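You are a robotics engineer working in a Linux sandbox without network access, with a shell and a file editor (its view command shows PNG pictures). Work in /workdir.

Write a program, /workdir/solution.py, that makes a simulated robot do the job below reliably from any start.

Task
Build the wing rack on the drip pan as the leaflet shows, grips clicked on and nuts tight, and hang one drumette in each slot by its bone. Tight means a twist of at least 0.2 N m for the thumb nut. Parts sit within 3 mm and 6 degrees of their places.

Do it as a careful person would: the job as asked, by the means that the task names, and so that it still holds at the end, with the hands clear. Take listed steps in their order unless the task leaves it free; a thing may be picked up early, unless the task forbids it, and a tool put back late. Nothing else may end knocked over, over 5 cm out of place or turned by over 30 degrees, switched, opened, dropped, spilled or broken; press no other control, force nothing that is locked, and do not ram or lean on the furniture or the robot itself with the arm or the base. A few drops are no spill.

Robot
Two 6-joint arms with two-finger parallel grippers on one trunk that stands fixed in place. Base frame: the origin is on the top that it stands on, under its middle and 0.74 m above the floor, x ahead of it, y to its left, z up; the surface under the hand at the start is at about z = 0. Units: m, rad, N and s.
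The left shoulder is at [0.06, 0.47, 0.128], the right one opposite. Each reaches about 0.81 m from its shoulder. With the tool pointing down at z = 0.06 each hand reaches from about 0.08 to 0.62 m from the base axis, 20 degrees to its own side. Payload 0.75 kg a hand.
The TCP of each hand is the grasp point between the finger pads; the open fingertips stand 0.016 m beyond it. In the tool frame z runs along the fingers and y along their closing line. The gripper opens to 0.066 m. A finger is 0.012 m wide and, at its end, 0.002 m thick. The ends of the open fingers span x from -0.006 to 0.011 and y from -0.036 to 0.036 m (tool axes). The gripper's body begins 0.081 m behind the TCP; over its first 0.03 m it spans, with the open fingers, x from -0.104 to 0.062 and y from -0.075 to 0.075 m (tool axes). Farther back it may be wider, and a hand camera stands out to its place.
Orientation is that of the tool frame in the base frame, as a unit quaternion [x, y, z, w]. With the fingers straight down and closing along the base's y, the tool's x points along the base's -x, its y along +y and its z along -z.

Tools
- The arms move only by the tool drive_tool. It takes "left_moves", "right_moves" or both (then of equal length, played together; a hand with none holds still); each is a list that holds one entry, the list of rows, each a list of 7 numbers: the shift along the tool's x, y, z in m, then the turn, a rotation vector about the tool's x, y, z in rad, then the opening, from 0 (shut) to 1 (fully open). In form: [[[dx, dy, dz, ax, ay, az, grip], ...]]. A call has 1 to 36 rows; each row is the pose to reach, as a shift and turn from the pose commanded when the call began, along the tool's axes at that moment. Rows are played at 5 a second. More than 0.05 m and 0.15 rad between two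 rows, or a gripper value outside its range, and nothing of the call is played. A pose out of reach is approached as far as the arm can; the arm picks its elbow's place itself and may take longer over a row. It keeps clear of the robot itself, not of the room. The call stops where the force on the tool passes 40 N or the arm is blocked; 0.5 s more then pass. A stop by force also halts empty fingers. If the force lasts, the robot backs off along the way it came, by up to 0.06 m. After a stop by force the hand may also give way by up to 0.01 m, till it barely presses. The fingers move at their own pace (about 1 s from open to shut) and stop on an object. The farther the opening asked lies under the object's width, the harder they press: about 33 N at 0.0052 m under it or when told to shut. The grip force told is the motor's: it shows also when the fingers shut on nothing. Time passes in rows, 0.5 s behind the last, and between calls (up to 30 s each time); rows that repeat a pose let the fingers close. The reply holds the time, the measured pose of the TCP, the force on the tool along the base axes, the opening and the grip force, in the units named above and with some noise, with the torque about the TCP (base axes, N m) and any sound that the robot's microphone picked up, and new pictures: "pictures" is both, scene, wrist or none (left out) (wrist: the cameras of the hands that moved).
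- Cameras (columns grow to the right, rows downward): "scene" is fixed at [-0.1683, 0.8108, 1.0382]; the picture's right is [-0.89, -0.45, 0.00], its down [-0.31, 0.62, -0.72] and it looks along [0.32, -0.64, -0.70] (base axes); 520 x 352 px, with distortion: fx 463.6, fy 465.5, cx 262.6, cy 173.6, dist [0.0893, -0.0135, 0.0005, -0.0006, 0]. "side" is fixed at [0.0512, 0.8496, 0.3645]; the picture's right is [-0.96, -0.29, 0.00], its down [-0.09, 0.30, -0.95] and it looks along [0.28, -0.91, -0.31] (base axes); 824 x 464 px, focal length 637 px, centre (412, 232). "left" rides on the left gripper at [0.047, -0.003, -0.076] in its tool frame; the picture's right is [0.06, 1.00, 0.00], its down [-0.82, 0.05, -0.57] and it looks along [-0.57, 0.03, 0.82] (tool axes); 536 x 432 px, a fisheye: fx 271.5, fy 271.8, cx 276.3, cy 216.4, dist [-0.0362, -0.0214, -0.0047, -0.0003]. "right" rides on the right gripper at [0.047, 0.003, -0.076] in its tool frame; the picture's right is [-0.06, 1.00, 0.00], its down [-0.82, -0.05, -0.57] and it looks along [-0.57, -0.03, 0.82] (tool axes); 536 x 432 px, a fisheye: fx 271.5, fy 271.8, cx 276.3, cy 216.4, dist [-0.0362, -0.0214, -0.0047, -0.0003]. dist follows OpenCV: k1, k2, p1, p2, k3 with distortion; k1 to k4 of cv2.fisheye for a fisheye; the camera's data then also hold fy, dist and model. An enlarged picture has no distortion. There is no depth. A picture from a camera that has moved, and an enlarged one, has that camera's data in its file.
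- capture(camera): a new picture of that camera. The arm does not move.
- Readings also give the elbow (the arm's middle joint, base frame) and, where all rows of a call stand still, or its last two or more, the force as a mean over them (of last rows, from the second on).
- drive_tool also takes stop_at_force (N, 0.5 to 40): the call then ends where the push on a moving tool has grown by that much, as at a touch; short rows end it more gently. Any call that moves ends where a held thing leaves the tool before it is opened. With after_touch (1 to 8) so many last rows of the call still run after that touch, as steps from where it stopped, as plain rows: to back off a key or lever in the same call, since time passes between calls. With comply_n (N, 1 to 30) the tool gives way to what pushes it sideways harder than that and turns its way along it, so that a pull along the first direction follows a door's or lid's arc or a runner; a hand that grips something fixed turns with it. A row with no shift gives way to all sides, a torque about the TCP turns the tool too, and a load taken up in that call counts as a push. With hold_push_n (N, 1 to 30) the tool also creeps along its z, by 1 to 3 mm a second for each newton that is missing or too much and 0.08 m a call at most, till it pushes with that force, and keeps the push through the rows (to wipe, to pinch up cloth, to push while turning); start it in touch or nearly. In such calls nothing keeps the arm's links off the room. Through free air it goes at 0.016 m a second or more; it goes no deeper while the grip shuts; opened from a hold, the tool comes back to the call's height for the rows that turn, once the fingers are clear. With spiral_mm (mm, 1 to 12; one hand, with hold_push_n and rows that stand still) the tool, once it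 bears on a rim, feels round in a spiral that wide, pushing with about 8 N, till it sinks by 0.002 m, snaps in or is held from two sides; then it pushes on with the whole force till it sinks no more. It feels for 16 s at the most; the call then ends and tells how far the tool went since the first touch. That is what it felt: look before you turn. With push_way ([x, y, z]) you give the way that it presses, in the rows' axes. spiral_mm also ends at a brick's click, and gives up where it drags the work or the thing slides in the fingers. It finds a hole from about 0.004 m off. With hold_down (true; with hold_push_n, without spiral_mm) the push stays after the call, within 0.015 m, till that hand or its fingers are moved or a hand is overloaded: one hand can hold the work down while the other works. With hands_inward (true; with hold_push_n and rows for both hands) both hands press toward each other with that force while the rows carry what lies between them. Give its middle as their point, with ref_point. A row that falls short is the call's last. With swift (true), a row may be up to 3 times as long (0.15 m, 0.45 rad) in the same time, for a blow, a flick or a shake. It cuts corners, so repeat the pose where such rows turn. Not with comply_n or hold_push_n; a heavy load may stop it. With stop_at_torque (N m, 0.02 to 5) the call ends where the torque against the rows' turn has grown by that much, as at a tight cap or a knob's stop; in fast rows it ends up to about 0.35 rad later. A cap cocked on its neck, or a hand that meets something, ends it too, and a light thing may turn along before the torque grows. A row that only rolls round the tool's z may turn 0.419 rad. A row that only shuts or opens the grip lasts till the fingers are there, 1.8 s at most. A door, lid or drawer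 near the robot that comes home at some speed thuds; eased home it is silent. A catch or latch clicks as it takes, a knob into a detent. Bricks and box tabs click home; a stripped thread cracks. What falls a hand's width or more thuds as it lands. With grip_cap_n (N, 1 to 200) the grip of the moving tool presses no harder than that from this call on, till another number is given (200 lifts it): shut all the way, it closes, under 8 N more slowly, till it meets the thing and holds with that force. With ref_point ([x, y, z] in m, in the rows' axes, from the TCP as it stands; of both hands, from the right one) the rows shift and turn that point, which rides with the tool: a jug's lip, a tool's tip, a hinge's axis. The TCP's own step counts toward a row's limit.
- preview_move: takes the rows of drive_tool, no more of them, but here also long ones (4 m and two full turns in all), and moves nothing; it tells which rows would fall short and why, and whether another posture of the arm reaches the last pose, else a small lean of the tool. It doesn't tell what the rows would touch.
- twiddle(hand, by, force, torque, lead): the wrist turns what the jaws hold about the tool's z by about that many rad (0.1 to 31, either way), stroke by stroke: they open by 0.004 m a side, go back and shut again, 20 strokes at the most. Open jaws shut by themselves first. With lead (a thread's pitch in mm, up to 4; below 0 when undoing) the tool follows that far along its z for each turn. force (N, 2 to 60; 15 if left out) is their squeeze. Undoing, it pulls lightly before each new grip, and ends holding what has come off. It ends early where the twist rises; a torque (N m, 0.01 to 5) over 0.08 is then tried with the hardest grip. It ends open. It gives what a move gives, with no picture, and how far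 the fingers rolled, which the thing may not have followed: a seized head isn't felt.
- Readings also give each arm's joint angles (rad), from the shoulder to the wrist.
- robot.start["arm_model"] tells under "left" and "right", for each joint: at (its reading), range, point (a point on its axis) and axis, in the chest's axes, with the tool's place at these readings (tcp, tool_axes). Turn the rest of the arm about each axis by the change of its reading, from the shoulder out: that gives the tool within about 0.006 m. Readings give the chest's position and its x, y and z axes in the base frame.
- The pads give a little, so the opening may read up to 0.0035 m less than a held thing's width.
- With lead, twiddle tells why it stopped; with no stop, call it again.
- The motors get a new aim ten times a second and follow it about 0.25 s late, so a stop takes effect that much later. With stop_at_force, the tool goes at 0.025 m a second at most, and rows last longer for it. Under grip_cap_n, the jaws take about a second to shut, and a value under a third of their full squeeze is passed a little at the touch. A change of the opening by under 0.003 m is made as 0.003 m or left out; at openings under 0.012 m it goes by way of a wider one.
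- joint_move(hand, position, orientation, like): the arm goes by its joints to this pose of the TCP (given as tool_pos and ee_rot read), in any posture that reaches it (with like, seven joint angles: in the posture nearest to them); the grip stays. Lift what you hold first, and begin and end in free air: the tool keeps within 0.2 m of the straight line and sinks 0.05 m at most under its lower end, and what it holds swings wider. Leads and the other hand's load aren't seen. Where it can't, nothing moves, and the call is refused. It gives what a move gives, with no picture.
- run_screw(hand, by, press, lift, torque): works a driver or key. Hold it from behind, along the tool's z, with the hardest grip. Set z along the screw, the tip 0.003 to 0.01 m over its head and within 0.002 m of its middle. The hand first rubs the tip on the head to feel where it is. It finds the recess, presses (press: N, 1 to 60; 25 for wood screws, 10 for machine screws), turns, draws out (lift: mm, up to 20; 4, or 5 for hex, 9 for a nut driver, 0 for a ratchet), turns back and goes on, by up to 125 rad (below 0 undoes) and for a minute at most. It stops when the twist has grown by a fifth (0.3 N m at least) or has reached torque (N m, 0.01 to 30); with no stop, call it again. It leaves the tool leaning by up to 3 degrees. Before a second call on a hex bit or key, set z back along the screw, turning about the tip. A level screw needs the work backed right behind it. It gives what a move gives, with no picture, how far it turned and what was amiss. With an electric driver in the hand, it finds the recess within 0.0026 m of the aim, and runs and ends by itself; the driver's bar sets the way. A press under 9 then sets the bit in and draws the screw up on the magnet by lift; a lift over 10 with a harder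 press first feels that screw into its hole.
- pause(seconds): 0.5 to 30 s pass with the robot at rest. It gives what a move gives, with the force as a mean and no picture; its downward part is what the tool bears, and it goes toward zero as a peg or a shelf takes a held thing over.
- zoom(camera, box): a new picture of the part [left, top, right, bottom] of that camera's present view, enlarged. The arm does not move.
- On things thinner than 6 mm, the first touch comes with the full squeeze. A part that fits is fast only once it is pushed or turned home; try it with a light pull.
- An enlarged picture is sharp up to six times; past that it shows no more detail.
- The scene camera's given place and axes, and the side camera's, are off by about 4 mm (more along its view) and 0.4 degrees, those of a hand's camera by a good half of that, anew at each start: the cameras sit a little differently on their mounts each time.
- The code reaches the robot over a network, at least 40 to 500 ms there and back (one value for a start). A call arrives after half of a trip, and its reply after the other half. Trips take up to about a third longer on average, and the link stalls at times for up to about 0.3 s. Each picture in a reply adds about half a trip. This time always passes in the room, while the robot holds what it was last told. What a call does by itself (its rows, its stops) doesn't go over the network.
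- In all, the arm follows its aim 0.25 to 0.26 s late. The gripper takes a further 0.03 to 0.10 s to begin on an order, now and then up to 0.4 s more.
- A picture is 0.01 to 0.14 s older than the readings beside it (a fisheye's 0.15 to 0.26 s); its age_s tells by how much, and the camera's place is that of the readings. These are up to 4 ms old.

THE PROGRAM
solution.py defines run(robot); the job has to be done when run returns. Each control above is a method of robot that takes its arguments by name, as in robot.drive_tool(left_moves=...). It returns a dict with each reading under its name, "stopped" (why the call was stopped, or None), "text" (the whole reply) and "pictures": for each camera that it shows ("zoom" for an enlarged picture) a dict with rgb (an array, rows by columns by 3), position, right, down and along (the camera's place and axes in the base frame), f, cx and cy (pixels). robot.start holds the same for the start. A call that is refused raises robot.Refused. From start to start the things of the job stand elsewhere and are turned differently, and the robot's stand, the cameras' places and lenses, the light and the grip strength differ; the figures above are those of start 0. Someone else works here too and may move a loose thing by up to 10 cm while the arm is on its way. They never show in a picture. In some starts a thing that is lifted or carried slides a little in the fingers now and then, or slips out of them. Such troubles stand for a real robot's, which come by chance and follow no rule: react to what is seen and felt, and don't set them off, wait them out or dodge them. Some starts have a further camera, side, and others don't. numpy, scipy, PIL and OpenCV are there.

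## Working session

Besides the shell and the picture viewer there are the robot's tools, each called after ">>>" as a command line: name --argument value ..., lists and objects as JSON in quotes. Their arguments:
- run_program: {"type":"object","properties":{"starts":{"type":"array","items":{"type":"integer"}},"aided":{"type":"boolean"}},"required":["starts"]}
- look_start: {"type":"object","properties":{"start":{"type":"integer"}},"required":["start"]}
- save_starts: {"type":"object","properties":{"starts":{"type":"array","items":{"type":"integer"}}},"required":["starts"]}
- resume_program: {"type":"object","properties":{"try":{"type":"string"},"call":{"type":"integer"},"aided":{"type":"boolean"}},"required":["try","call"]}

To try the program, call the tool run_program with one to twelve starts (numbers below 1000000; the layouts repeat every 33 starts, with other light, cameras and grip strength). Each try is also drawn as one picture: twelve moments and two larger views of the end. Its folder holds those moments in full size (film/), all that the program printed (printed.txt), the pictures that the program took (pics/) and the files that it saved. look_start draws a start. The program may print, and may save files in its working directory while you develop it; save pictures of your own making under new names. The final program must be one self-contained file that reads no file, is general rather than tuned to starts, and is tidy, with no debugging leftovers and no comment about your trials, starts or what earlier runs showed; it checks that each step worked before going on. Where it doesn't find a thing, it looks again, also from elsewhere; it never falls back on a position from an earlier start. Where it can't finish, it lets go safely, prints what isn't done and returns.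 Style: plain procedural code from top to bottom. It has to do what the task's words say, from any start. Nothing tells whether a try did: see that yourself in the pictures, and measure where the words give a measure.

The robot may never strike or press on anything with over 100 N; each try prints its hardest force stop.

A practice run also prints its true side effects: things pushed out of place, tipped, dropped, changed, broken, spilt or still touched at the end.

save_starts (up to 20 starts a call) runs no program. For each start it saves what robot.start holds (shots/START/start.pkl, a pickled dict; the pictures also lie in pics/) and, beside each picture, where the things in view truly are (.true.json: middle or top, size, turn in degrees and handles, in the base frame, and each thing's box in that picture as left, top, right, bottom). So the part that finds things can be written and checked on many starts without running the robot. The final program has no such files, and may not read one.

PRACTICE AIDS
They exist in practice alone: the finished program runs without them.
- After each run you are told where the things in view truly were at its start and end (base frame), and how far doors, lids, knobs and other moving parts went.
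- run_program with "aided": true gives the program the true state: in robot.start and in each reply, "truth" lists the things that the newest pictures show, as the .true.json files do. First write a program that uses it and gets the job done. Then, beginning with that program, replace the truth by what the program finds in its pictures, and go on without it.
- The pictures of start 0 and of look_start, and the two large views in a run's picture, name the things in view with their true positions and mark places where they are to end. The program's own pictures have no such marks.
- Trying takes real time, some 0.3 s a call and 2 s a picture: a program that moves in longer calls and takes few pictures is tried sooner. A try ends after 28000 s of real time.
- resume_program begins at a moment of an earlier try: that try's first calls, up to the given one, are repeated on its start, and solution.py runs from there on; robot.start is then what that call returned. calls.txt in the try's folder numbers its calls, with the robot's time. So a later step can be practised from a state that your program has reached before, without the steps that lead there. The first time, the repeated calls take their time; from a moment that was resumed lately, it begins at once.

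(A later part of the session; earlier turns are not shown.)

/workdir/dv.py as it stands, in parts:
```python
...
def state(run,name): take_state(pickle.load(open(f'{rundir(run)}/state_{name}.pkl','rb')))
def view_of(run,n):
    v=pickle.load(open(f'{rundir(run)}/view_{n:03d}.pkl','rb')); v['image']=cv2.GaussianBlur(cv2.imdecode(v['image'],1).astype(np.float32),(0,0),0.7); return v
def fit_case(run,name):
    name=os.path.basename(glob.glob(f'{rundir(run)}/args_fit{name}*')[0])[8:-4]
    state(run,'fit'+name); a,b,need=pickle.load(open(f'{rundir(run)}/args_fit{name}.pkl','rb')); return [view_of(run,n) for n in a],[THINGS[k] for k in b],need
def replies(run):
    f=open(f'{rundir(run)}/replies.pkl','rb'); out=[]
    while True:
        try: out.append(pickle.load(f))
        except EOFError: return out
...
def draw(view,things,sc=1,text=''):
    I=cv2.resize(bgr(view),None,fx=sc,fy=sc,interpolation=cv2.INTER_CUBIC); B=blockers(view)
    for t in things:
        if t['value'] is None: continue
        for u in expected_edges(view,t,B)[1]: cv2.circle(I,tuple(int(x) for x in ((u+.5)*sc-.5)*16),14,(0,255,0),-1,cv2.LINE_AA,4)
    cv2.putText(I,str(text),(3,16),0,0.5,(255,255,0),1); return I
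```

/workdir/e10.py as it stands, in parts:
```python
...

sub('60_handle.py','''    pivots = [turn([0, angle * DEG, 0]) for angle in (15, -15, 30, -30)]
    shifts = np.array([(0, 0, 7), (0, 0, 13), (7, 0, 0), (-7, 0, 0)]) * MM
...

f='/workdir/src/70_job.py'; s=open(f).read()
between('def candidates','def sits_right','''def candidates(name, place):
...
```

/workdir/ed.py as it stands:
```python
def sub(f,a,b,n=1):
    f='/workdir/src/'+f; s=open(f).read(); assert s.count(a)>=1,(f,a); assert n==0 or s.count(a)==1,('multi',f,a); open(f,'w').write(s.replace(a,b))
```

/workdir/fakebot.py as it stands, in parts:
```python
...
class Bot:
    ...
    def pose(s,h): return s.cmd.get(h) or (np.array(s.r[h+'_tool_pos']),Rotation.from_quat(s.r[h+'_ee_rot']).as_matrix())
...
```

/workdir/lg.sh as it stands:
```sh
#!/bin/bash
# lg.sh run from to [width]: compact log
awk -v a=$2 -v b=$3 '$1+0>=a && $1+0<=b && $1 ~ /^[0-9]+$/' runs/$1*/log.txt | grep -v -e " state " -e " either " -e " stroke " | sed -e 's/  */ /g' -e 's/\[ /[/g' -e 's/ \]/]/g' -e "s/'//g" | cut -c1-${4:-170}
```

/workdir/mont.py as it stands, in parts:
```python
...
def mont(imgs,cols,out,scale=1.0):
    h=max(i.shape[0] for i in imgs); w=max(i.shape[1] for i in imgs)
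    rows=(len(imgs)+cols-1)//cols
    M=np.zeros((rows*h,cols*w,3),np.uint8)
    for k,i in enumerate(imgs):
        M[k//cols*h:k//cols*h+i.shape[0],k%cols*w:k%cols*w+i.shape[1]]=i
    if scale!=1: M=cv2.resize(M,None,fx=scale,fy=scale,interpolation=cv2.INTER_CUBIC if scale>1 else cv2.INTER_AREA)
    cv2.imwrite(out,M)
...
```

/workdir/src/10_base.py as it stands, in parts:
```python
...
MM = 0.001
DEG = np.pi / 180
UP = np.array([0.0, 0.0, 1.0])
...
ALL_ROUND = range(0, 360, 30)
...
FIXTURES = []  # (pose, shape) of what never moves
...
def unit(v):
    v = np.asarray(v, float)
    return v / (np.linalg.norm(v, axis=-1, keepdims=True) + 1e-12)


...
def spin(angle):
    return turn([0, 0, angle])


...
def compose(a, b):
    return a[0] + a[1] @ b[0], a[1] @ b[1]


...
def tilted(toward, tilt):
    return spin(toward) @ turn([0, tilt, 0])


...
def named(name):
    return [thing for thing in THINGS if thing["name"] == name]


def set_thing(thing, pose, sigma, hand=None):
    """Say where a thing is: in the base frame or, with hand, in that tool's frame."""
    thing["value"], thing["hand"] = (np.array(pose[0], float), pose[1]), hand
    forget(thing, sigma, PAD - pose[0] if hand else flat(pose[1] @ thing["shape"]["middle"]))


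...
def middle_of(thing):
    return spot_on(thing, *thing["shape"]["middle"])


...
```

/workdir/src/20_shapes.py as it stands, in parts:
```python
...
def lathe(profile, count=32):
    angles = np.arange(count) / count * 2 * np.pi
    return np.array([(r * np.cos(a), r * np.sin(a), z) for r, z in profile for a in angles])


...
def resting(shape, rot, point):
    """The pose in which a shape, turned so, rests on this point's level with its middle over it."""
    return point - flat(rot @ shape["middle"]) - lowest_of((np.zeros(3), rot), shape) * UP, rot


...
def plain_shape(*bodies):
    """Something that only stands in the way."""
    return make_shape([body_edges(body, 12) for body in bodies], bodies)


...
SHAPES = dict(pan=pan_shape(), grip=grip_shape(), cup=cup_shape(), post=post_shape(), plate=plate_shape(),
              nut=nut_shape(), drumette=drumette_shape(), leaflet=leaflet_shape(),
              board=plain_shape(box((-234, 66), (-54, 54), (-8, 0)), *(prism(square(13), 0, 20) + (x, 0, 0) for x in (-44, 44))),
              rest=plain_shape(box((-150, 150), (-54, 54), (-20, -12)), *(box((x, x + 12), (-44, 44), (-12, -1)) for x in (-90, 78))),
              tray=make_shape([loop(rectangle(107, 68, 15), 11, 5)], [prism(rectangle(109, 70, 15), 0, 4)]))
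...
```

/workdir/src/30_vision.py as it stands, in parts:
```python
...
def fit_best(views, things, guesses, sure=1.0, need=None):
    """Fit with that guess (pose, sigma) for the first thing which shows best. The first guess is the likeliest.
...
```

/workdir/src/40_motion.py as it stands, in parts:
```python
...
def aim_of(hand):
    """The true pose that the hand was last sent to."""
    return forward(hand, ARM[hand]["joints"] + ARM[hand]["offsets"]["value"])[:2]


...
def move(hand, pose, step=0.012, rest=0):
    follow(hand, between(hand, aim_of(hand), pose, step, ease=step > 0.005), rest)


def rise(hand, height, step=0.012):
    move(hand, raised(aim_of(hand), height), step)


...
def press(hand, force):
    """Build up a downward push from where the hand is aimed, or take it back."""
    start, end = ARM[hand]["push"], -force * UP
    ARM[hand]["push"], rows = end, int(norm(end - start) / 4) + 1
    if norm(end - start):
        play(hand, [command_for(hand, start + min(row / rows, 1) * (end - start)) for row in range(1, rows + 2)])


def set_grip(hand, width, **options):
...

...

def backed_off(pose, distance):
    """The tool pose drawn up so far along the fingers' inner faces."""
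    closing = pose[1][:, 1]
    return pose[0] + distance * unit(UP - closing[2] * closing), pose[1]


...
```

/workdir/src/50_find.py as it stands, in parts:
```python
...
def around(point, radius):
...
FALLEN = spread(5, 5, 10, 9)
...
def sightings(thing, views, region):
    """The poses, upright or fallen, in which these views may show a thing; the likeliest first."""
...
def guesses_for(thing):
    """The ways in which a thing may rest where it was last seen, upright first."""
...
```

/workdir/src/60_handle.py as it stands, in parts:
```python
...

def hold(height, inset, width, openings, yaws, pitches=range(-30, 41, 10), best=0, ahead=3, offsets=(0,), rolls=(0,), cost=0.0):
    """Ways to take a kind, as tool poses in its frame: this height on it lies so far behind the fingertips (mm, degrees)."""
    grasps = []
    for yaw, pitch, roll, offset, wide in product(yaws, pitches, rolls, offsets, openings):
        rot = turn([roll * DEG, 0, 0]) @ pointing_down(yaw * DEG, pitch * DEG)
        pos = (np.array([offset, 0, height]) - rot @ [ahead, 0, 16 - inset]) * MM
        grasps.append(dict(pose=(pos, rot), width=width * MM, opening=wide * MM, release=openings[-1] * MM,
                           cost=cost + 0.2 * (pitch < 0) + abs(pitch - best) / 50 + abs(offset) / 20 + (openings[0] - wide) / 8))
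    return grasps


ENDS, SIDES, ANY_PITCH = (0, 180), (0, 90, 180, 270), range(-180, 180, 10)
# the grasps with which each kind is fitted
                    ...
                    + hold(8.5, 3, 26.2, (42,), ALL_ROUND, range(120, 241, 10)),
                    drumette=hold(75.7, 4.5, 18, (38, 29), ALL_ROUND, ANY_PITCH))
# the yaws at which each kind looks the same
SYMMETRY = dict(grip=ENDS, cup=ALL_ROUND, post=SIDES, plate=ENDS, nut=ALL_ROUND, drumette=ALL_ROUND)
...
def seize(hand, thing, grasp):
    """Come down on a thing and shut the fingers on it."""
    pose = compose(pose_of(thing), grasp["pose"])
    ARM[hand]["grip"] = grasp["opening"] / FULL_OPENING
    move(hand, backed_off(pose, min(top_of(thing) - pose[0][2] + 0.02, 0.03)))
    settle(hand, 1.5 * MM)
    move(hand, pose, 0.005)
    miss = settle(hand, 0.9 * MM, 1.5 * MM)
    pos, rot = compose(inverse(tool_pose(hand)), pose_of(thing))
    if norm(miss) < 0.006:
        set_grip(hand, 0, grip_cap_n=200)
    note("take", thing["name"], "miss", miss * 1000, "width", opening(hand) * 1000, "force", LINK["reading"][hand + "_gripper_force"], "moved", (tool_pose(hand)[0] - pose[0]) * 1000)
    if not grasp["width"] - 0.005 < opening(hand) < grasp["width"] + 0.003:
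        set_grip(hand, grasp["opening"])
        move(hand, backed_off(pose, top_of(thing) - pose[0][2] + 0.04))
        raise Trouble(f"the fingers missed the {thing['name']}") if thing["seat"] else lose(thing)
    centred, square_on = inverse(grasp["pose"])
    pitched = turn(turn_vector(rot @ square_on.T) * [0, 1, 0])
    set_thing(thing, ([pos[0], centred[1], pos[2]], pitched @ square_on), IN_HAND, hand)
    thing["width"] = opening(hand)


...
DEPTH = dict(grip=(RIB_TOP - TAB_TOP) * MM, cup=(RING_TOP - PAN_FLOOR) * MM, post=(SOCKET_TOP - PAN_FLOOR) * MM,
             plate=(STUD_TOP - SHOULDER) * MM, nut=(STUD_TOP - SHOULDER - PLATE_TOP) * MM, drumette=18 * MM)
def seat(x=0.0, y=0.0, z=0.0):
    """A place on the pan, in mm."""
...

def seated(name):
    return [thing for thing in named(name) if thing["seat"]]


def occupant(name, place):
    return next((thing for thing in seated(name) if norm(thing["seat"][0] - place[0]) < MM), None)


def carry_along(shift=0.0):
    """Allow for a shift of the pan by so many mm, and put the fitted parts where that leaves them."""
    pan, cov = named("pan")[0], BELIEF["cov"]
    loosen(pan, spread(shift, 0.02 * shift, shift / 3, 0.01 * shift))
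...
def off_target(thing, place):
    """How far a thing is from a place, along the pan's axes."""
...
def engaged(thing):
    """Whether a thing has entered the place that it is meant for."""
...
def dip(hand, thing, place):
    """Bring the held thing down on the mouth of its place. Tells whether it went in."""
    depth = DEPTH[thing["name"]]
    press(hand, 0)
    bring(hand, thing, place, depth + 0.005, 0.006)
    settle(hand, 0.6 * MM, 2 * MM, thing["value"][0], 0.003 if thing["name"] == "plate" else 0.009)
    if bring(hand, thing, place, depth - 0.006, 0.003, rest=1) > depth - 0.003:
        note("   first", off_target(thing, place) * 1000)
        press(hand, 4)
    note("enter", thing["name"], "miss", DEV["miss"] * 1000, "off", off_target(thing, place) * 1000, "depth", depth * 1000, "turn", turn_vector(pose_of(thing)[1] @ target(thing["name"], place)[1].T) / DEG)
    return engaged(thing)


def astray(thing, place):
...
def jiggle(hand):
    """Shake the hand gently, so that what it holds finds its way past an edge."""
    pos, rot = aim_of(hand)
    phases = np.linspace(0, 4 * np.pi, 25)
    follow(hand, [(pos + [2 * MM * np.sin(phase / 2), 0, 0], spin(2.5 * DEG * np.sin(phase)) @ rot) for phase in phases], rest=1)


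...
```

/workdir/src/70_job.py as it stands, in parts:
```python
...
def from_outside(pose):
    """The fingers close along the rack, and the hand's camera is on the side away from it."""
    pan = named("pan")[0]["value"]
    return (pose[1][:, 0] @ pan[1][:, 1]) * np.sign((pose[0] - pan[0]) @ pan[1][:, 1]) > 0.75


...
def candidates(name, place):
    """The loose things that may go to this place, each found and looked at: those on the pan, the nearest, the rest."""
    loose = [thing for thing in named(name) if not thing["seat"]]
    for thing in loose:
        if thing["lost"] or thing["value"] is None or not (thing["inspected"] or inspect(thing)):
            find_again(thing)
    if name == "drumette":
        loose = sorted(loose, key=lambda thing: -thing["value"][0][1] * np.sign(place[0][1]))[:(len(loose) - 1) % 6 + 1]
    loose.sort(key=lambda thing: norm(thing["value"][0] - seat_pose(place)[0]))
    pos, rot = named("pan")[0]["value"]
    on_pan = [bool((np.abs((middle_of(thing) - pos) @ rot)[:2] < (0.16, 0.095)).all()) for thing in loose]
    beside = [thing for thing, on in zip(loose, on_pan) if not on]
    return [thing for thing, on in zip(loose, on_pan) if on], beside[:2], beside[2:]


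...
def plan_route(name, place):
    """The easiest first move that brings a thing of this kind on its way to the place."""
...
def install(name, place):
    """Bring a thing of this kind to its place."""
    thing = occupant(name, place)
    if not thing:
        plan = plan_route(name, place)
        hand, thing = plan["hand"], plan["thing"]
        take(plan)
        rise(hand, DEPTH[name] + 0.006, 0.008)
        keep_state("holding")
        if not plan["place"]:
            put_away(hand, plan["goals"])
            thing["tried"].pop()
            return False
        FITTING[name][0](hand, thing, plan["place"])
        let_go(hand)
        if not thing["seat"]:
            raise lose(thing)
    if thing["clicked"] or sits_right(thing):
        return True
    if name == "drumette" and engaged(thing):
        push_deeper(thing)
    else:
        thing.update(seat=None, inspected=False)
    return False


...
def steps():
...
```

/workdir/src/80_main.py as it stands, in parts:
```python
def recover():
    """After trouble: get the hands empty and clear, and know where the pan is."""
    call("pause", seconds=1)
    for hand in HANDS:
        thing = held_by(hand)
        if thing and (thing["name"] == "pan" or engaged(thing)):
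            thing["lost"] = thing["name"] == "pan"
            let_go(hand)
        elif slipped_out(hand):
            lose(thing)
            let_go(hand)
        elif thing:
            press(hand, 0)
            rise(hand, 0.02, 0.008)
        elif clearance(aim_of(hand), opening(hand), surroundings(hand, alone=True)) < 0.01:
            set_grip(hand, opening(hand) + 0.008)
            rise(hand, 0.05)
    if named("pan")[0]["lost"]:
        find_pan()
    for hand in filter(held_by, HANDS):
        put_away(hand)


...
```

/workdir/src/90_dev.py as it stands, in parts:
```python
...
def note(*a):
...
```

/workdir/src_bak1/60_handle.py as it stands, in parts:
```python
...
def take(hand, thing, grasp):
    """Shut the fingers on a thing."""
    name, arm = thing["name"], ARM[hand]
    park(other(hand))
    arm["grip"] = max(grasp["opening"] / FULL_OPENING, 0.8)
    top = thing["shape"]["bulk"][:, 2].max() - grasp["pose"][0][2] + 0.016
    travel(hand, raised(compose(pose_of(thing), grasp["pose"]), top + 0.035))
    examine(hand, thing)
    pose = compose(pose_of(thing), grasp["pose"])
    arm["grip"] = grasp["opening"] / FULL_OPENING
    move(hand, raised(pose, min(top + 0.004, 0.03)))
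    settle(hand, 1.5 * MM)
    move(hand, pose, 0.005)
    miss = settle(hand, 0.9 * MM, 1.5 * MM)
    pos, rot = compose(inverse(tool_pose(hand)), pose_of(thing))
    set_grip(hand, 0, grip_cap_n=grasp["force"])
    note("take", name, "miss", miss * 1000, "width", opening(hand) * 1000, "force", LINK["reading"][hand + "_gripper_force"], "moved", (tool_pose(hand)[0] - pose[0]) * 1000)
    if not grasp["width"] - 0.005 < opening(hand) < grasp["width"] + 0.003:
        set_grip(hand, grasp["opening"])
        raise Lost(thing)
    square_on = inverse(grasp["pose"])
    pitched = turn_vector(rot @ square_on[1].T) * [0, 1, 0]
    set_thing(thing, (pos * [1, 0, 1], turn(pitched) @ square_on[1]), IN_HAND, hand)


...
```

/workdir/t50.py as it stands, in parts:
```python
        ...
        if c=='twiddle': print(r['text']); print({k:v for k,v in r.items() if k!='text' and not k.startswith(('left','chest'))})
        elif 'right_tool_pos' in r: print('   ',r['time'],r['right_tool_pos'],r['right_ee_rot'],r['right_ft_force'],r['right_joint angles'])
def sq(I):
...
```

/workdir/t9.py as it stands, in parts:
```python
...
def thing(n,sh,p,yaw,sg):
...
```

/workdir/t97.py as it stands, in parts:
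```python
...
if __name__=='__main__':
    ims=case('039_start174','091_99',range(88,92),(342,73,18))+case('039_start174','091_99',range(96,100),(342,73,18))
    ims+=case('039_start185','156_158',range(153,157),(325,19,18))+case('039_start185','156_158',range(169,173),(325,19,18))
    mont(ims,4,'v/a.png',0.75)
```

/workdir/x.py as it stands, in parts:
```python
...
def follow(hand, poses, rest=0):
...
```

View /workdir/v/a.png

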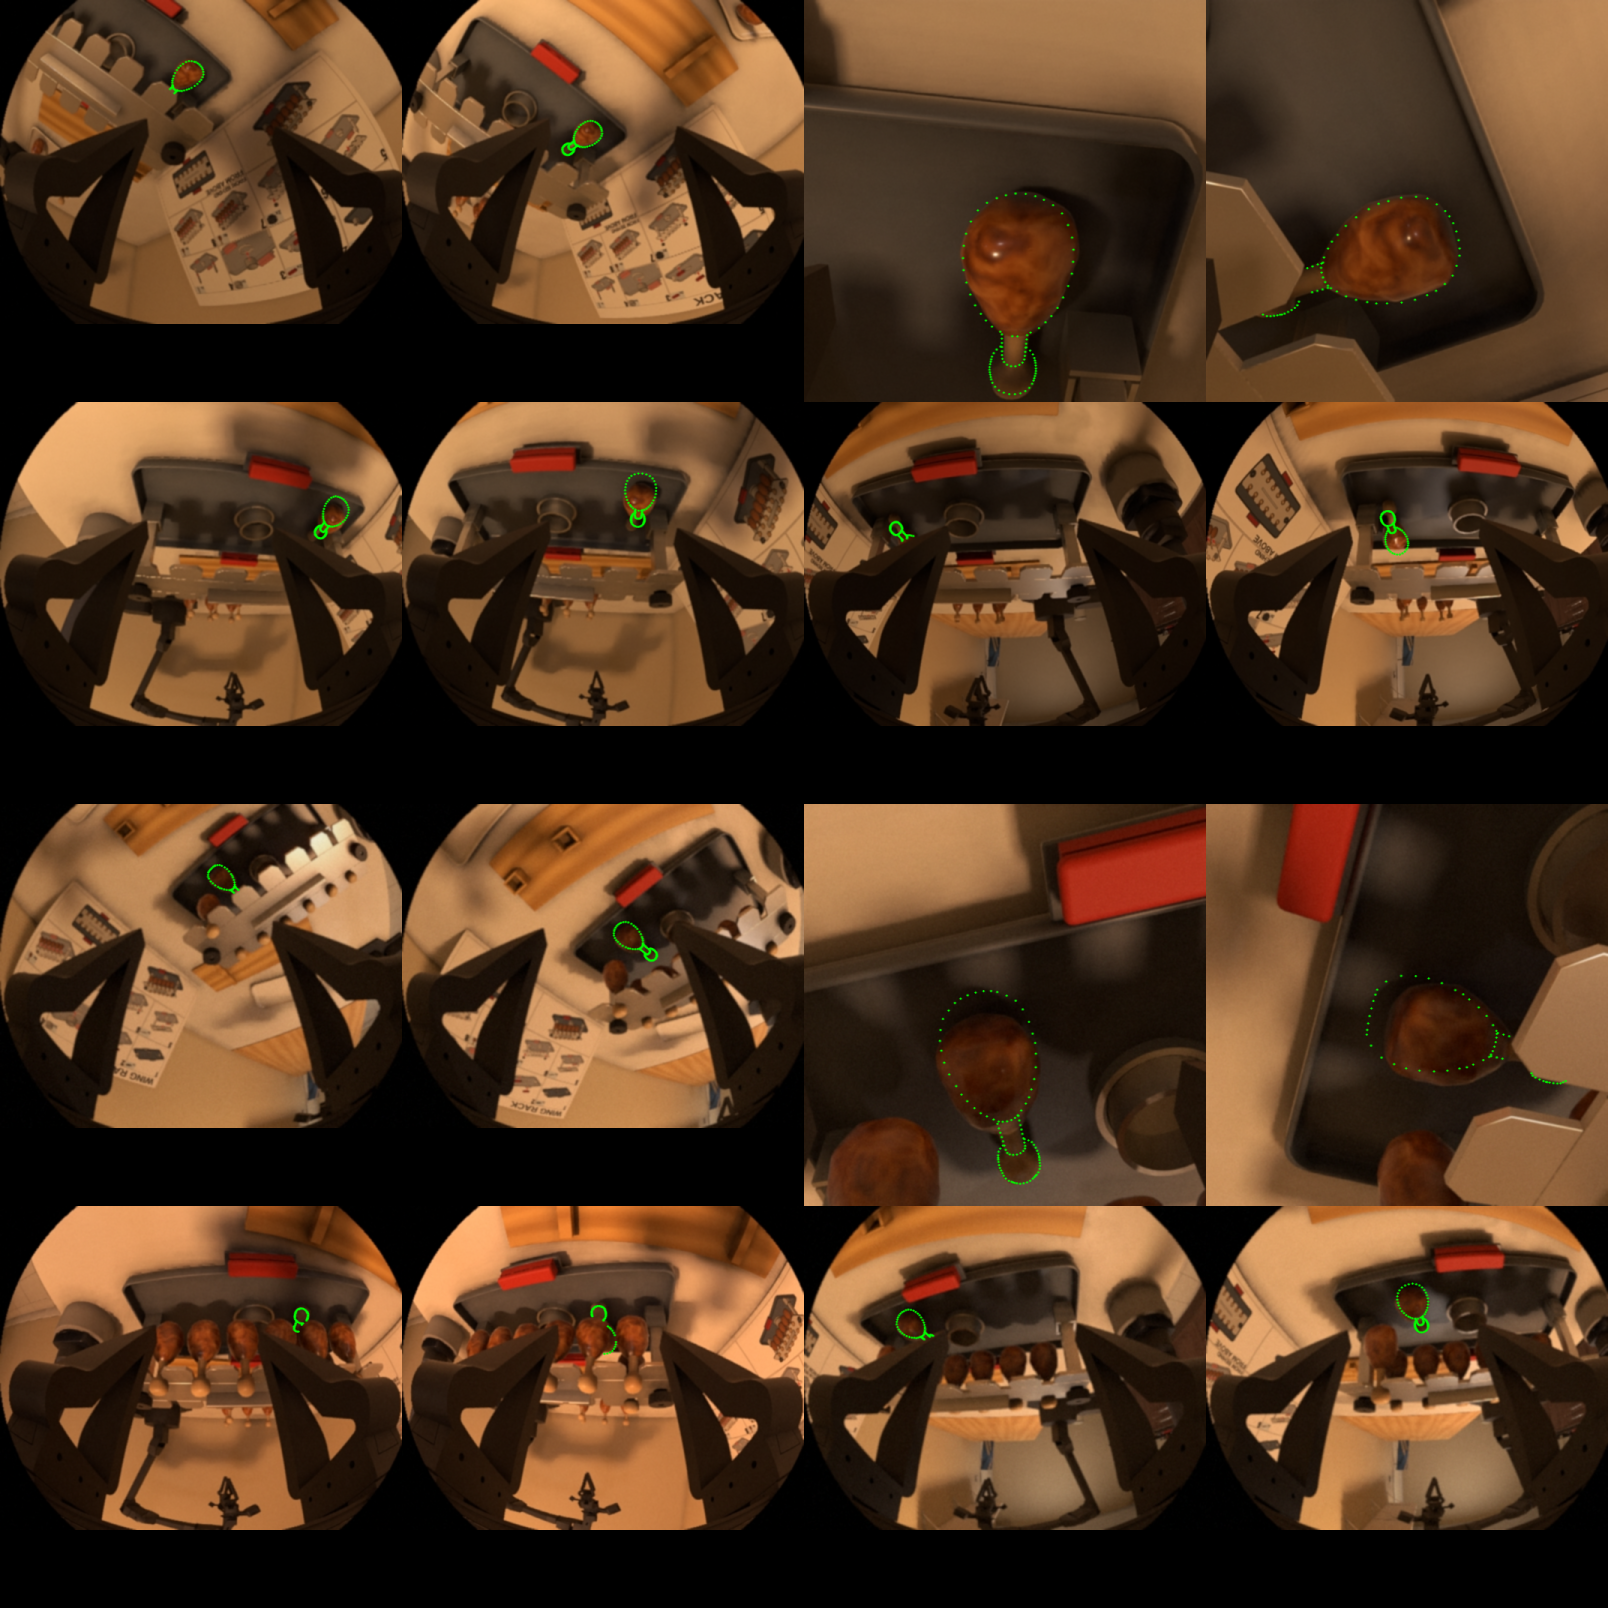

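```bash
cd /workdir; cat > /tmp/p.py <<'EOF'
from ed import sub
sub('40_motion.py', '''def backed_off(pose, distance):
    """The tool pose drawn up so far along the fingers' inner faces."""
    closing = pose[1][:, 1]
    return pose[0] + distance * unit(UP - closing[2] * closing), pose[1]
''', '''def way_out(pose):
    """The level direction in which the tool leaves this pose if it is under the rack, else zero."""
    x, y, z = on_pan(pose[0])
    under = bool(seated("plate")) and abs(x) < 0.17 and abs(y) < 0.085 and z < 0.075
    return under * np.sign(on_pan(pose[0] - 0.1 * pose[1][:, 2])[1]) * named("pan")[0]["value"][1][:, 1]


def backed_off(pose, distance):
    """The tool pose drawn up so far along the fingers' inner faces, and out from under the rack."""
    closing = pose[1][:, 1]
    return pose[0] + distance * unit(UP - closing[2] * closing) + 1.3 * max(distance - 0.03, 0) * way_out(pose), pose[1]


def lift_out(hand, height):
    outward = way_out(aim_of(hand))
    rise(hand, height, 0.008)
    if outward.any():
        pos, rot = aim_of(hand)
        move(hand, (pos + 0.08 * outward + 0.012 * UP, rot), 0.008)
''')
sub('10_base.py', '''def set_thing(thing''', '''def seated(name):
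    return [thing for thing in named(name) if thing["seat"]]


def on_pan(point):
    """A point of the base frame in the pan's."""
    pos, rot = named("pan")[0]["value"]
    return (point - pos) @ rot


def set_thing(thing''')
sub('60_handle.py', '''def seated(name):
    return [thing for thing in named(name) if thing["seat"]]


''', '')
sub('70_job.py', '''    pos, rot = named("pan")[0]["value"]
    on_pan = [bool((np.abs((middle_of(thing) - pos) @ rot)[:2] < (0.16, 0.095)).all()) for thing in loose]
    beside = [thing for thing, on in zip(loose, on_pan) if not on]
    return [thing for thing, on in zip(loose, on_pan) if on], beside[:2], beside[2:]''', '''    inside = [(np.abs(on_pan(middle_of(thing)))[:2] < (0.16, 0.095)).all() for thing in loose]
    beside = [thing for thing, within in zip(loose, inside) if not within]
    return [thing for thing, within in zip(loose, inside) if within], beside[:2], beside[2:]''')
sub('70_job.py', '''    pan = named("pan")[0]["value"]
    return (pose[1][:, 0] @ pan[1][:, 1]) * np.sign((pose[0] - pan[0]) @ pan[1][:, 1]) > 0.75''', '''    return (pose[1][:, 0] @ named("pan")[0]["value"][1][:, 1]) * np.sign(on_pan(pose[0])[1]) > 0.75''')
sub('70_job.py', '''        rise(hand, DEPTH[name] + 0.006, 0.008)''', '''        lift_out(hand, DEPTH[name] + 0.006)''')
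sub('80_main.py', '''            rise(hand, 0.02, 0.008)''', '''            lift_out(hand, 0.02)''')
sub('80_main.py', '''            rise(hand, 0.05)''', '''            move(hand, backed_off(aim_of(hand), 0.05))''')
sub('60_handle.py', '''def hold(height, inset, width, openings, yaws, pitches=range(-30, 41, 10), best=0, ahead=3, offsets=(0,), rolls=(0,), cost=0.0):''', '''def hold(height, inset, width, openings, yaws, pitches=range(-30, 41, 10), best=0, ahead=3, offsets=(0,), rolls=(0,),
         cost=0.0, force=200):''')
sub('60_handle.py', '''release=openings[-1] * MM,
''', '''release=openings[-1] * MM, force=force,
''')
sub('60_handle.py', '''set_grip(hand, 0, grip_cap_n=200)''', '''set_grip(hand, 0, grip_cap_n=grasp["force"])''')
sub('60_handle.py', '''                    drumette=hold(75.7, 4.5, 18, (38, 29), ALL_ROUND, ANY_PITCH))''', '''                    drumette=hold(75.7, 4.5, 18, (38, 29), ALL_ROUND, ANY_PITCH)
                    + hold(19, 6, 34.5, (54, 45), ALL_ROUND, ANY_PITCH, cost=2, force=4))''')
EOF
PYTHONPATH=. python /tmp/p.py
cat > t98.py <<'EOF'
exec(open("dv.py").read())
S={l:d for l,s,*d in steps()}
keep_state=lambda n:None
def newfix():
    base = plain_shape(lathe([(128, 0), (128, 25), (87, 90), (87, 172)], 16))
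    for k in (1,2): FIXTURES[k]=(FIXTURES[k][0],base)
def lay(run,st,label,x,y,toward,tilt=97,level=4):
    state(run,st); newfix()
    d=[t for t in named('drumette') if not t['seat']]
    d.sort(key=lambda t:-t['value'][0][1]*np.sign(S[label][1][0][1])); t=d[0]
    pan=named('pan')[0]['value']
    t.update(value=resting(SHAPES['drumette'],pan[1]@tilted(toward*DEG,tilt*DEG),compose(pan,seat(x,y,level))[0]),inspected=True,shape=SHAPES['drumette'])
    t0=time.time(); print('--',label,x,y,toward)
    try:
        p=plan_route('drumette',S[label][1]); print('   same',p['thing'] is t,'camera',p['first'][1][:,0]@pan[1],round(time.time()-t0))
    except Trouble as e: print(e)
if __name__=='__main__':
    r='041_start194'
    for st,label in (('left_drumette_2','left drumette 3'),):
        for x,y,tw in ((100,50,-90),(60,50,-60),(0,55,-10),(-60,45,-120),(-100,50,-90),(-100,30,-90),(80,10,-90),(60,30,90),(-50,60,180)):
            lay(r,st,label,x,y,tw)
    for st,label in (('right_drumette_4','right drumette 5'),):
        for x,y,tw in ((100,-50,90),(60,-40,60),(-60,-45,120),(-100,-50,90),(-70,20,-90),(-70,-10,0)):
            lay(r,st,label,x,y,tw)
EOF
python t98.py 2>&1 | cut -c1-200
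```

```text
-- left drumette 3 100 50 -90
 584 1105.8 plan drumette left cost 9.49 open 54.00 width 34.50 tool [-0.1  -5.43 -8.4 ] [-4.75 -2.63 -8.4 ] from [346.59 134.75  24.6 ] to ('spot', array([474.97, 346.05,  19.8 ]))
   same True camera [ 0.    0.84 -0.54] 4
-- left drumette 3 60 50 -60
 584 1105.8 plan drumette left cost 0.30 open 38.00 width 18.00 tool [ -0.07   0.05 -10.  ] [ -0.     0.02 -10.  ] from [279.87 465.03   4.67] to [21.  29.7 45.7]
   same False camera [-1.   -0.04  0.01] 5
-- left drumette 3 0 55 -10
 584 1105.8 plan drumette left cost 0.30 open 38.00 width 18.00 tool [ -0.07   0.05 -10.  ] [ -0.     0.02 -10.  ] from [279.87 465.03   4.67] to [21.  29.7 45.7]
   same False camera [-1.   -0.04  0.01] 4
-- left drumette 3 -60 45 -120
 584 1105.8 plan drumette left cost 17.95 open 54.00 width 34.50 tool [-4.12 -6.83 -6.03] [-4.12 -6.83 -6.03] from [197.89 129.36  24.62] to ('spot', array([466.77, 354.56,  19.79]))
   same True camera [ 0.3   0.52 -0.8 ] 5
-- left drumette 3 -100 50 -90
 584 1105.8 plan drumette left cost 11.16 open 54.00 width 34.50 tool [-0.07 -3.89 -9.21] [-3.4  -1.88 -9.21] from [146.63 138.34  24.64] to ('spot', array([474.97, 346.05,  19.8 ]))
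   same True camera [ 0.    0.92 -0.39] 3
-- left drumette 3 -100 30 -90
 584 1105.8 plan drumette left cost 14.71 open 54.00 width 34.50 tool [-0.14 -7.97 -6.04] [-4.11 -6.83 -6.04] from [146.27 118.34  24.6 ] to ('spot', array([466.76, 354.56,  19.8 ]))
   same True camera [ 0.   0.6 -0.8] 3
-- left drumette 3 80 10 -90
 584 1105.8 plan drumette right cost 9.86 open 38.00 width 18.00 tool [ 0.11  6.04 -7.97] [-4.45 -7.43 -5.  ] from [325.88  95.12  24.51] to ('spot', array([ 110., -265.,    0.]))
   same True camera [-0.  -0.8 -0.6] 1
-- left drumette 3 60 30 90
 584 1105.8 plan drumette left cost 0.30 open 38.00 width 18.00 tool [ -0.07   0.05 -10.  ] [ -0.     0.02 -10.  ] from [279.87 465.03   4.67] to [21.  29.7 45.7]
   same False camera [-1.   -0.04  0.01] 5
-- left drumette 3 -50 60 180
 584 1105.8 plan drumette left cost 0.30 open 38.00 width 18.00 tool [ -0.07   0.05 -10.  ] [ -0.     0.02 -10.  ] from [279.87 465.03   4.67] to [21.  29.7 45.7]
   same False camera [-1.   -0.04  0.01] 4
-- right drumette 5 100 -50 90
 771 1416.5 plan drumette right cost 7.81 open 54.00 width 34.50 tool [ 0.11  5.41 -8.41] [-5.41  0.11 -8.41] from [343.7  -11.87  24.75] to ('spot', array([ 402.81, -235.51,   19.83]))
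   same True camera [-0.   -0.84 -0.54] 3
-- right drumette 5 60 -40 60
 771 1416.5 plan drumette right cost 0.44 open 38.00 width 18.00 tool [-0.85  1.6  -9.83] [ 0.02  1.69 -9.86] from [ 205.17 -325.37    5.09] to [-63.  -29.7  45.7]
   same False camera [ 0.51 -0.84 -0.18] 4
-- right drumette 5 -60 -45 120
 771 1416.5 plan drumette right cost 0.44 open 38.00 width 18.00 tool [-0.85  1.6  -9.83] [ 0.02  1.69 -9.86] from [ 205.17 -325.37    5.09] to [-63.  -29.7  45.7]
   same False camera [ 0.51 -0.84 -0.18] 6
-- right drumette 5 -100 -50 90
 771 1416.5 plan drumette right cost 10.69 open 54.00 width 34.50 tool [ 0.07  3.87 -9.22] [-3.87  0.07 -9.22] from [143.75  -7.39  25.02] to ('spot', array([ 402.81, -235.51,   19.83]))
   same True camera [-0.   -0.92 -0.39] 3
-- right drumette 5 -70 20 -90
 771 1416.5 plan drumette right cost 0.44 open 38.00 width 18.00 tool [-0.85  1.6  -9.83] [ 0.02  1.69 -9.86] from [ 205.17 -325.37    5.09] to [-63.  -29.7  45.7]
   same False camera [ 0.51 -0.84 -0.18] 4
-- right drumette 5 -70 -10 0
 771 1416.5 plan drumette right cost 0.44 open 38.00 width 18.00 tool [-0.85  1.6  -9.83] [ 0.02  1.69 -9.86] from [ 205.17 -325.37    5.09] to [-63.  -29.7  45.7]
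   same False camera [ 0.51 -0.84 -0.18] 9
```

```bash
cd /workdir; cat > /tmp/p.py <<'EOF'
from ed import sub
sub('60_handle.py', '''                    + hold(19, 6, 34.5, (54, 45), ALL_ROUND, ANY_PITCH, cost=2, force=4))''', '''                    + hold(19, 6, 34.5, (54, 45), NEARLY_ENDS, ANY_PITCH, cost=2, force=4)
                    + hold(20, 6, 37, (58, 50), NEARLY_ENDS, ANY_PITCH, rolls=(25, -25, 45, -45), cost=4, force=4))''')
sub('60_handle.py', '''ENDS, SIDES, ANY_PITCH = (0, 180), (0, 90, 180, 270), range(-180, 180, 10)''', '''ENDS, NEARLY_ENDS, SIDES, ANY_PITCH = (0, 180), (-20, 0, 20, 160, 180, 200), (0, 90, 180, 270), range(-180, 180, 10)''')
EOF
PYTHONPATH=. python /tmp/p.py; python t98.py 2>&1 | cut -c1-200 | grep -v "False" | sed -e 's/  */ /g' | cut -c1-150;  grep -n -E "enter post|first|STEP post|home post" runs/041_start195/log.txt | sed -e 's/  */ /g' | cut -c1-150 | grep -v best | head -40
```

```text
-- left drumette 3 100 50 -90
 584 1105.8 plan drumette left cost 9.49 open 54.00 width 34.50 tool [-0.1 -5.43 -8.4 ] [-4.75 -2.63 -8.4 ] from [346.59 134.75 24.6 ] to ('spot', arr
 same True camera [ 0. 0.84 -0.54] 11
-- left drumette 3 60 50 -60
 584 1105.8 plan drumette left cost 12.35 open 58.00 width 37.00 tool [-0.03 -5.54 -8.33] [-4.81 -2.74 -8.33] from [295.13 132.62 24.6 ] to ('spot', a
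 same True camera [-0.1 0.83 -0.55] 13
-- left drumette 3 0 55 -10
 584 1105.8 plan drumette left cost 0.30 open 38.00 width 18.00 tool [ -0.07 0.05 -10. ] [ -0. 0.02 -10. ] from [279.87 465.03 4.67] to [21. 29.7 45.7
-- left drumette 3 -60 45 -120
 584 1105.8 plan drumette left cost 11.50 open 58.00 width 37.00 tool [-0.38 -6.89 -7.24] [-3.77 -5.78 -7.24] from [197.89 129.36 24.62] to ('spot', a
 same True camera [ 0.1 0.72 -0.69] 16
-- left drumette 3 -100 50 -90
 584 1105.8 plan drumette left cost 11.16 open 54.00 width 34.50 tool [-0.07 -3.89 -9.21] [-3.4 -1.88 -9.21] from [146.63 138.34 24.64] to ('spot', ar
 same True camera [ 0. 0.92 -0.39] 13
-- left drumette 3 -100 30 -90
 584 1105.8 plan drumette left cost 14.71 open 54.00 width 34.50 tool [-0.14 -7.97 -6.04] [-4.11 -6.83 -6.04] from [146.27 118.34 24.6 ] to ('spot', a
 same True camera [ 0. 0.6 -0.8] 21
-- left drumette 3 80 10 -90
 584 1105.8 plan drumette right cost 9.86 open 38.00 width 18.00 tool [ 0.11 6.04 -7.97] [-4.45 -7.43 -5. ] from [325.88 95.12 24.51] to ('spot', arra
 same True camera [-0. -0.8 -0.6] 2
-- left drumette 3 60 30 90
 584 1105.8 plan drumette left cost 0.30 open 38.00 width 18.00 tool [ -0.07 0.05 -10. ] [ -0. 0.02 -10. ] from [279.87 465.03 4.67] to [21. 29.7 45.7
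-- left drumette 3 -50 60 180
 584 1105.8 plan drumette left cost 0.30 open 38.00 width 18.00 tool [ -0.07 0.05 -10. ] [ -0. 0.02 -10. ] from [279.87 465.03 4.67] to [21. 29.7 45.7
-- right drumette 5 100 -50 90
 771 1416.5 plan drumette right cost 7.81 open 54.00 width 34.50 tool [ 0.11 5.41 -8.41] [-5.41 0.11 -8.41] from [343.7 -11.87 24.75] to ('spot', arra
 same True camera [-0. -0.84 -0.54] 9
-- right drumette 5 60 -40 60
 771 1416.5 plan drumette right cost 0.44 open 38.00 width 18.00 tool [-0.85 1.6 -9.83] [ 0.02 1.69 -9.86] from [ 205.17 -325.37 5.09] to [-63. -29.7 
-- right drumette 5 -60 -45 120
 771 1416.5 plan drumette right cost 23.67 open 58.00 width 37.00 tool [-2.6 5.4 -8.01] [-4.95 3.37 -8.01] from [195.34 -0.49 24.92] to ('spot', array
 same True camera [-0.12 -0.84 -0.53] 32
-- right drumette 5 -100 -50 90
 771 1416.5 plan drumette right cost 10.69 open 54.00 width 34.50 tool [ 0.07 3.87 -9.22] [-3.87 0.07 -9.22] from [143.75 -7.39 25.02] to ('spot', arr
 same True camera [-0. -0.92 -0.39] 16
-- right drumette 5 -70 20 -90
 771 1416.5 plan drumette right cost 0.44 open 38.00 width 18.00 tool [-0.85 1.6 -9.83] [ 0.02 1.69 -9.86] from [ 205.17 -325.37 5.09] to [-63. -29.7 
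-- right drumette 5 -70 -10 0
 771 1416.5 plan drumette right cost 0.44 open 38.00 width 18.00 tool [-0.85 1.6 -9.83] [ 0.02 1.69 -9.86] from [ 205.17 -325.37 5.09] to [-63. -29.7 
74: 89 194.3 first [0.4 1. 9.5]
99: 127 274.0 first [-0.8 -0.7 9. ]
117: 158 333.1 first [1.7 1.4 8.1]
119: 163 340.2 first [2.5 2.1 8.1]
124: 172 352.0 first [0.6 0. 6.4]
151: 221 427.3 STEP post 1
160: 242 464.6 first [ 0.3 1.9 32.4]
161: 243 465.9 enter post miss [-0.5 0.7 -0.5] off [ 0.3 2.1 32.4] depth 34.00 turn [ 0.5 -0.1 -0. ]
162: 246 470.6 first [ 0.5 2.5 32.5]
163: 247 471.8 enter post miss [0.3 0.5 1.8] off [ 0.4 2.9 32.5] depth 34.00 turn [ 0.8 0. -0.1]
167: 259 486.9 first [ 0.7 1.8 32.1]
168: 260 488.2 enter post miss [-0.2 -0. -1. ] off [ 0.7 2.2 32.1] depth 34.00 turn [ 1. -0.2 0.1]
169: 264 493.9 first [ 1.3 2.2 32.2]
170: 265 495.3 enter post miss [-0.6 0. 1.1] off [ 1.3 2.4 32.2] depth 34.00 turn [ 0.7 -0.3 0.1]
174: 272 504.5 first [ 0.2 0.7 32.2]
175: 273 505.8 enter post miss [ 0.4 -0.2 -0.2] off [ 0.3 0.9 32.2] depth 34.00 turn [ 0.4 -0.2 -0. ]
176: 277 511.5 first [-0. 2.2 32.3]
177: 278 512.8 enter post miss [-0. 0.2 0.2] off [ 0.1 2.6 32.3] depth 34.00 turn [ 0.7 -0.1 0.1]
192: 310 568.9 first [-0.4 0.7 32.4]
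193: 311 570.2 enter post miss [-0.2 0.5 -1.1] off [-0.4 0.9 32.4] depth 34.00 turn [ 0.1 0.1 -0. ]
194: 319 580.5 enter post miss [-0.4 0.2 -1.6] off [ 0.6 -3.8 29. ] depth 34.00 turn [-0.7 -0.1 0.1]
199: 324 587.0 home post off [ 0.5 -3.3 -1.3] [-0.1, 5.7, 9.5]
205: 330 594.3 STEP post 2
214: 343 619.2 enter post miss [ 0.2 -0.2 1.3] off [ 0.2 -0.8 30.4] depth 34.00 turn [-0. -0.1 0.1]
221: 350 627.5 home post off [ 0.8 -1.9 0.6] [-2.0, 1.8, 13.0]
236: 379 681.4 first [ 0.3 0.4 18.3]
```

```bash
cd /workdir; cat > /tmp/p.py <<'EOF'
from ed import sub
sub('60_handle.py', '''        press(hand, 4)
''', '''        press(hand, 4)
        if not engaged(thing):
            note("   pressed", off_target(thing, place) * 1000)
            jiggle(hand)
''')
sub('60_handle.py', '''    phases = np.linspace(0, 4 * np.pi, 25)
    follow(hand, [(pos + [2 * MM * np.sin(phase / 2), 0, 0], spin(2.5 * DEG * np.sin(phase)) @ rot) for phase in phases], rest=1)''', '''    waves = np.sin(np.outer(np.linspace(0, 2 * np.pi, 25), (1, 3, 2))) * (2 * MM, 1.5 * MM, 2.5 * DEG)
    follow(hand, [(pos + [x, y, 0], spin(yaw) @ rot) for x, y, yaw in waves], rest=1)''')
EOF
PYTHONPATH=. python /tmp/p.py; ./lg.sh 039_start187 874 960 130 | grep -v -e sighting -e best | head -30;  ./lg.sh 039_start192 519 560 130 | grep -v -e best | head -14; ./lg.sh 039_start192 954 1030 200 | grep -v -e best -e sighting -e " fit "| head -14
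```

```text
 874 1452.6 DROP drumette [286.5 -240.3 108.7] on pan [39.7 -288.4 99.4]
 876 1455.0 TROUBLE injected drop
 888 1473.2 fit 180_167 drumette 0.15 d[0. 0. 0.] r[0. 0. 0.] REJECTED
 888 1473.2 inspected drumette False [284.4 -255.9 2.] lean [0. 0. 0.] low 2.00
 896 1494.3 fit 184_168 drumette 0.17 d[0. 0. 0.] r[0. 0. 0.] REJECTED
 896 1494.3 inspected drumette False [289.6 -265.2 2.] lean [0. 0. 0.] low 2.00
 911 1535.4 fit 190_169 drumette 0.22 d[0. 0. 0.] r[0. 0. 0.] REJECTED
 911 1535.4 inspected drumette False [268. 143.7 2.] lean [0. 0. 0.] low 2.00
 926 1561.3 * drive_tool None left hand out of reach, approached as far as the arm can: row 8 (row 8: joint 5 at its end (1 is at 
 948 1603.2 fit 208_170 drumette 0.13 d[0. 0. 0.] r[0. 0. 0.] REJECTED
 948 1603.2 inspected drumette False [291.5 -273.6 3.] lean [0. 0. 0.] low 3.01
 948 1603.2 TROUBLE a drumette is not to be seen
 957 1621.0 fit 212_171 drumette 0.11 d[0. 0. 0.] r[0. 0. 0.] REJECTED
 957 1621.0 inspected drumette False [287.5 -261.8 10.] lean [0. 0. 0.] low 9.97
 519 943.8 DROP drumette [219.6 88.8 90.8] on pan [-21.3 77. 91.2]
 521 946.3 TROUBLE injected drop
 529 956.1 sighting drumette 0.52 0.35 166 [198.6 42.7 6.5] lean [-10.3 7.3 0.]
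 533 965.2 fit 115_120 drumette 0.23 d[0. 0. 0.] r[0. 0. 0.] REJECTED
 533 965.2 inspected drumette False [203.4 49.5 4.4] lean [0. 0. 0.] low 4.35
 537 978.1 sighting drumette 0.52 0.34 246 [199.6 39.7 -0.3] lean [-6.7 7.7 0.]
 541 989.1 fit 119_121 drumette 0.22 d[0. 0. 0.] r[0. 0. 0.] REJECTED
 541 989.1 inspected drumette False [204.7 44.2 2.] lean [0. 0. 0.] low 2.00
 550 1005.9 sighting drumette 0.58 0.35 208 [202.3 43.5 0.8] lean [2.8 1.1 -0.]
 954 1788.3 DROP drumette [363.6 -65.4 119.4] on pan [102. -95. 117.2]
 955 1789.5 * drive_tool None heard: thud
 956 1790.8 TROUBLE injected drop
 968 1809.8 inspected drumette False [365.4 -87.3 2.] lean [0. 0. 0.] low 2.00
 972 1820.5 inspected drumette False [294.5 -77.6 2.] lean [0. 0. -0.] low 2.00
 981 1847.6 inspected drumette True [191.8 55.3 23.] lean [93.6 26.8 -0.] low 3.13
 981 1847.6 plan drumette right cost 13.80 open 29.00 tool [-2. 7.1 -6.8] [-7.4 -2.1 -6.4] from [191.8 55.3 23.] to (spot, array([140., -175., 0.]))
 984 1862.0 TROUBLE the right hand did not get to where it was sent
 987 1866.7 plan drumette right cost 15.80 open 29.00 tool [-2. 7.1 -6.8] [-7.4 -2.1 -6.4] from [191.8 55.3 23.] to (spot, array([140., -175., 0.]))
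 989 1872.5 TROUBLE the right hand did not get to where it was sent
 992 1877.2 plan drumette right cost 17.80 open 29.00 tool [-2. 7.1 -6.8] [-7.4 -2.1 -6.4] from [191.8 55.3 23.] to (spot, array([140., -175., 0.]))
 994 1883.0 TROUBLE the right hand did not get to where it was sent
 997 1887.7 plan drumette right cost 19.80 open 29.00 tool [-2. 7.1 -6.8] [-7.4 -2.1 -6.4] from [191.8 55.3 23.] to (spot, array([140., -175., 0.]))
 999 1893.5 TROUBLE the right hand did not get to where it was sent
```

```bash
cd /workdir; cat > t99.py <<'EOF'
exec(open("t97.py").read().split("if __name__")[0])
def case2(run,fitname,vs,close):
    views,things,need=fit_case(run,fitname); t=things[0]
    V=[view_of(run,n) for n in vs]; t0=time.time()
    found=sightings(t,V,around(t['value'][0],0.14))
    ims=[]
    if found: set_thing(t,found[0],FALLEN)
    ims+=[draw(v,[t]) for v in V]
    C=[view_of(run,n) for n in close]
    if found: print('inspect',fit_best(C,[t],guesses_for(t),sure=0.55),t['value'][0]*1000,t['value'][1][:,2])
    return ims+[draw(v,[t]) for v in C]
ims=case2('039_start187','180_167',(177,178),(179,180))+case2('039_start192','115_120',(112,113),(114,115))+case2('039_start174','091_99',(88,89),(90,91))+case2('039_start185','156_158',(153,154),(155,156))
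mont(ims,4,'v/a.png',0.7)
R=replies('039_start192')
for k,c,a,r,arm in R:
    if 982<=k<=986: print(k,c,np.array(r['right_tool_pos'])*1000,r['right_joint angles'],arm['right']['joints'],[l[:200] for l in r['text'].split('\n') if not l.startswith(('left_','right_','chest','time'))])
EOF
python t99.py | cut -c1-330
```

```text
 888 1473.2 sighting drumette 0.62 0.46 120 [ 286.84 -244.85   24.91] lean [100.4  11.6  -0. ]
 888 1473.2 best drumette 20 of 21 first 0.15 -16 top [(20, 0.16, -13), (4, 0.16, -14), (17, 0.18, -14)]
inspect False [ 289.43 -267.27    2.  ] [0. 0. 1.]
 533  965.2 sighting drumette 0.52 0.46 124 [184.94  52.24  24.73] lean [57.13 63.01 -0.  ]
 533  965.2 best drumette 17 of 21 first 0.21 -6 top [(17, 0.34, 6), (18, 0.3, 1), (1, 0.29, 0)]
inspect True [191.41  56.65  24.07] [ 0.28 -0.96 -0.09]
 444  811.1 sighting drumette 0.47 0.42 154 [344.43 119.59  19.88] lean [90.12 -3.61  0.  ]
 444  811.1 best drumette 1 of 21 first 0.16 -15 top [(1, 0.38, 13), (17, 0.37, 13), (16, 0.37, 13)]
inspect True [345.42 114.94  28.59] [-0.01 -0.98 -0.17]
 705 1269.7 sighting drumette 0.74 0.36 226 [326.12  22.67  30.31] lean [101.27  23.88  -0.  ]
 705 1269.7 sighting drumette 0.31 0.31 135 [ 392.3  -167.95   10.02] lean [-0.46 -9.67  0.  ]
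 705 1269.7 best drumette 8 of 21 first 0.21 -6 top [(8, 0.31, 3), (0, 0.21, -6), (11, 0.23, -9)]
inspect True [335.56 -21.98  27.88] [-0.15  0.98 -0.14]
982 drive_tool [ 306.3 -451.7  267.4] [0.087, -0.374, 0.0, 1.819, -0.017, 1.681, 0.145] [ 0.09 -0.38  1.82 -0.02  1.68  0.14] ["left joints allow a turn about the tool's z of: [3.142, -2.967]"]
983 drive_tool [221.2 -17.  125.5] [1.0, 0.159, 0.0, 1.988, 1.173, 0.632, -1.66] [ 1.01  0.22  2.01  1.15  0.61 -1.67] ["right joints allow a turn about the tool's z of: [4.712, -1.396]"]
984 joint_move [221.3 -17.8 127.3] [0.998, 0.155, 0.0, 1.986, 1.166, 0.637, -1.646] [ 1.    0.16  1.99  1.17  0.63 -1.66] []
985 pause [221.3 -17.2 128.1] [0.998, 0.155, 0.0, 1.986, 1.176, 0.637, -1.67] [ 1.    0.16  1.99  1.17  0.63 -1.66] []
986 drive_tool [223.4 -17.4 127.5] [0.997, 0.155, 0.0, 1.986, 1.173, 0.628, -1.663] [ 1.    0.16  1.99  1.17  0.63 -1.66] ["right joints allow a turn about the tool's z of: [4.712, -1.396]"]
```

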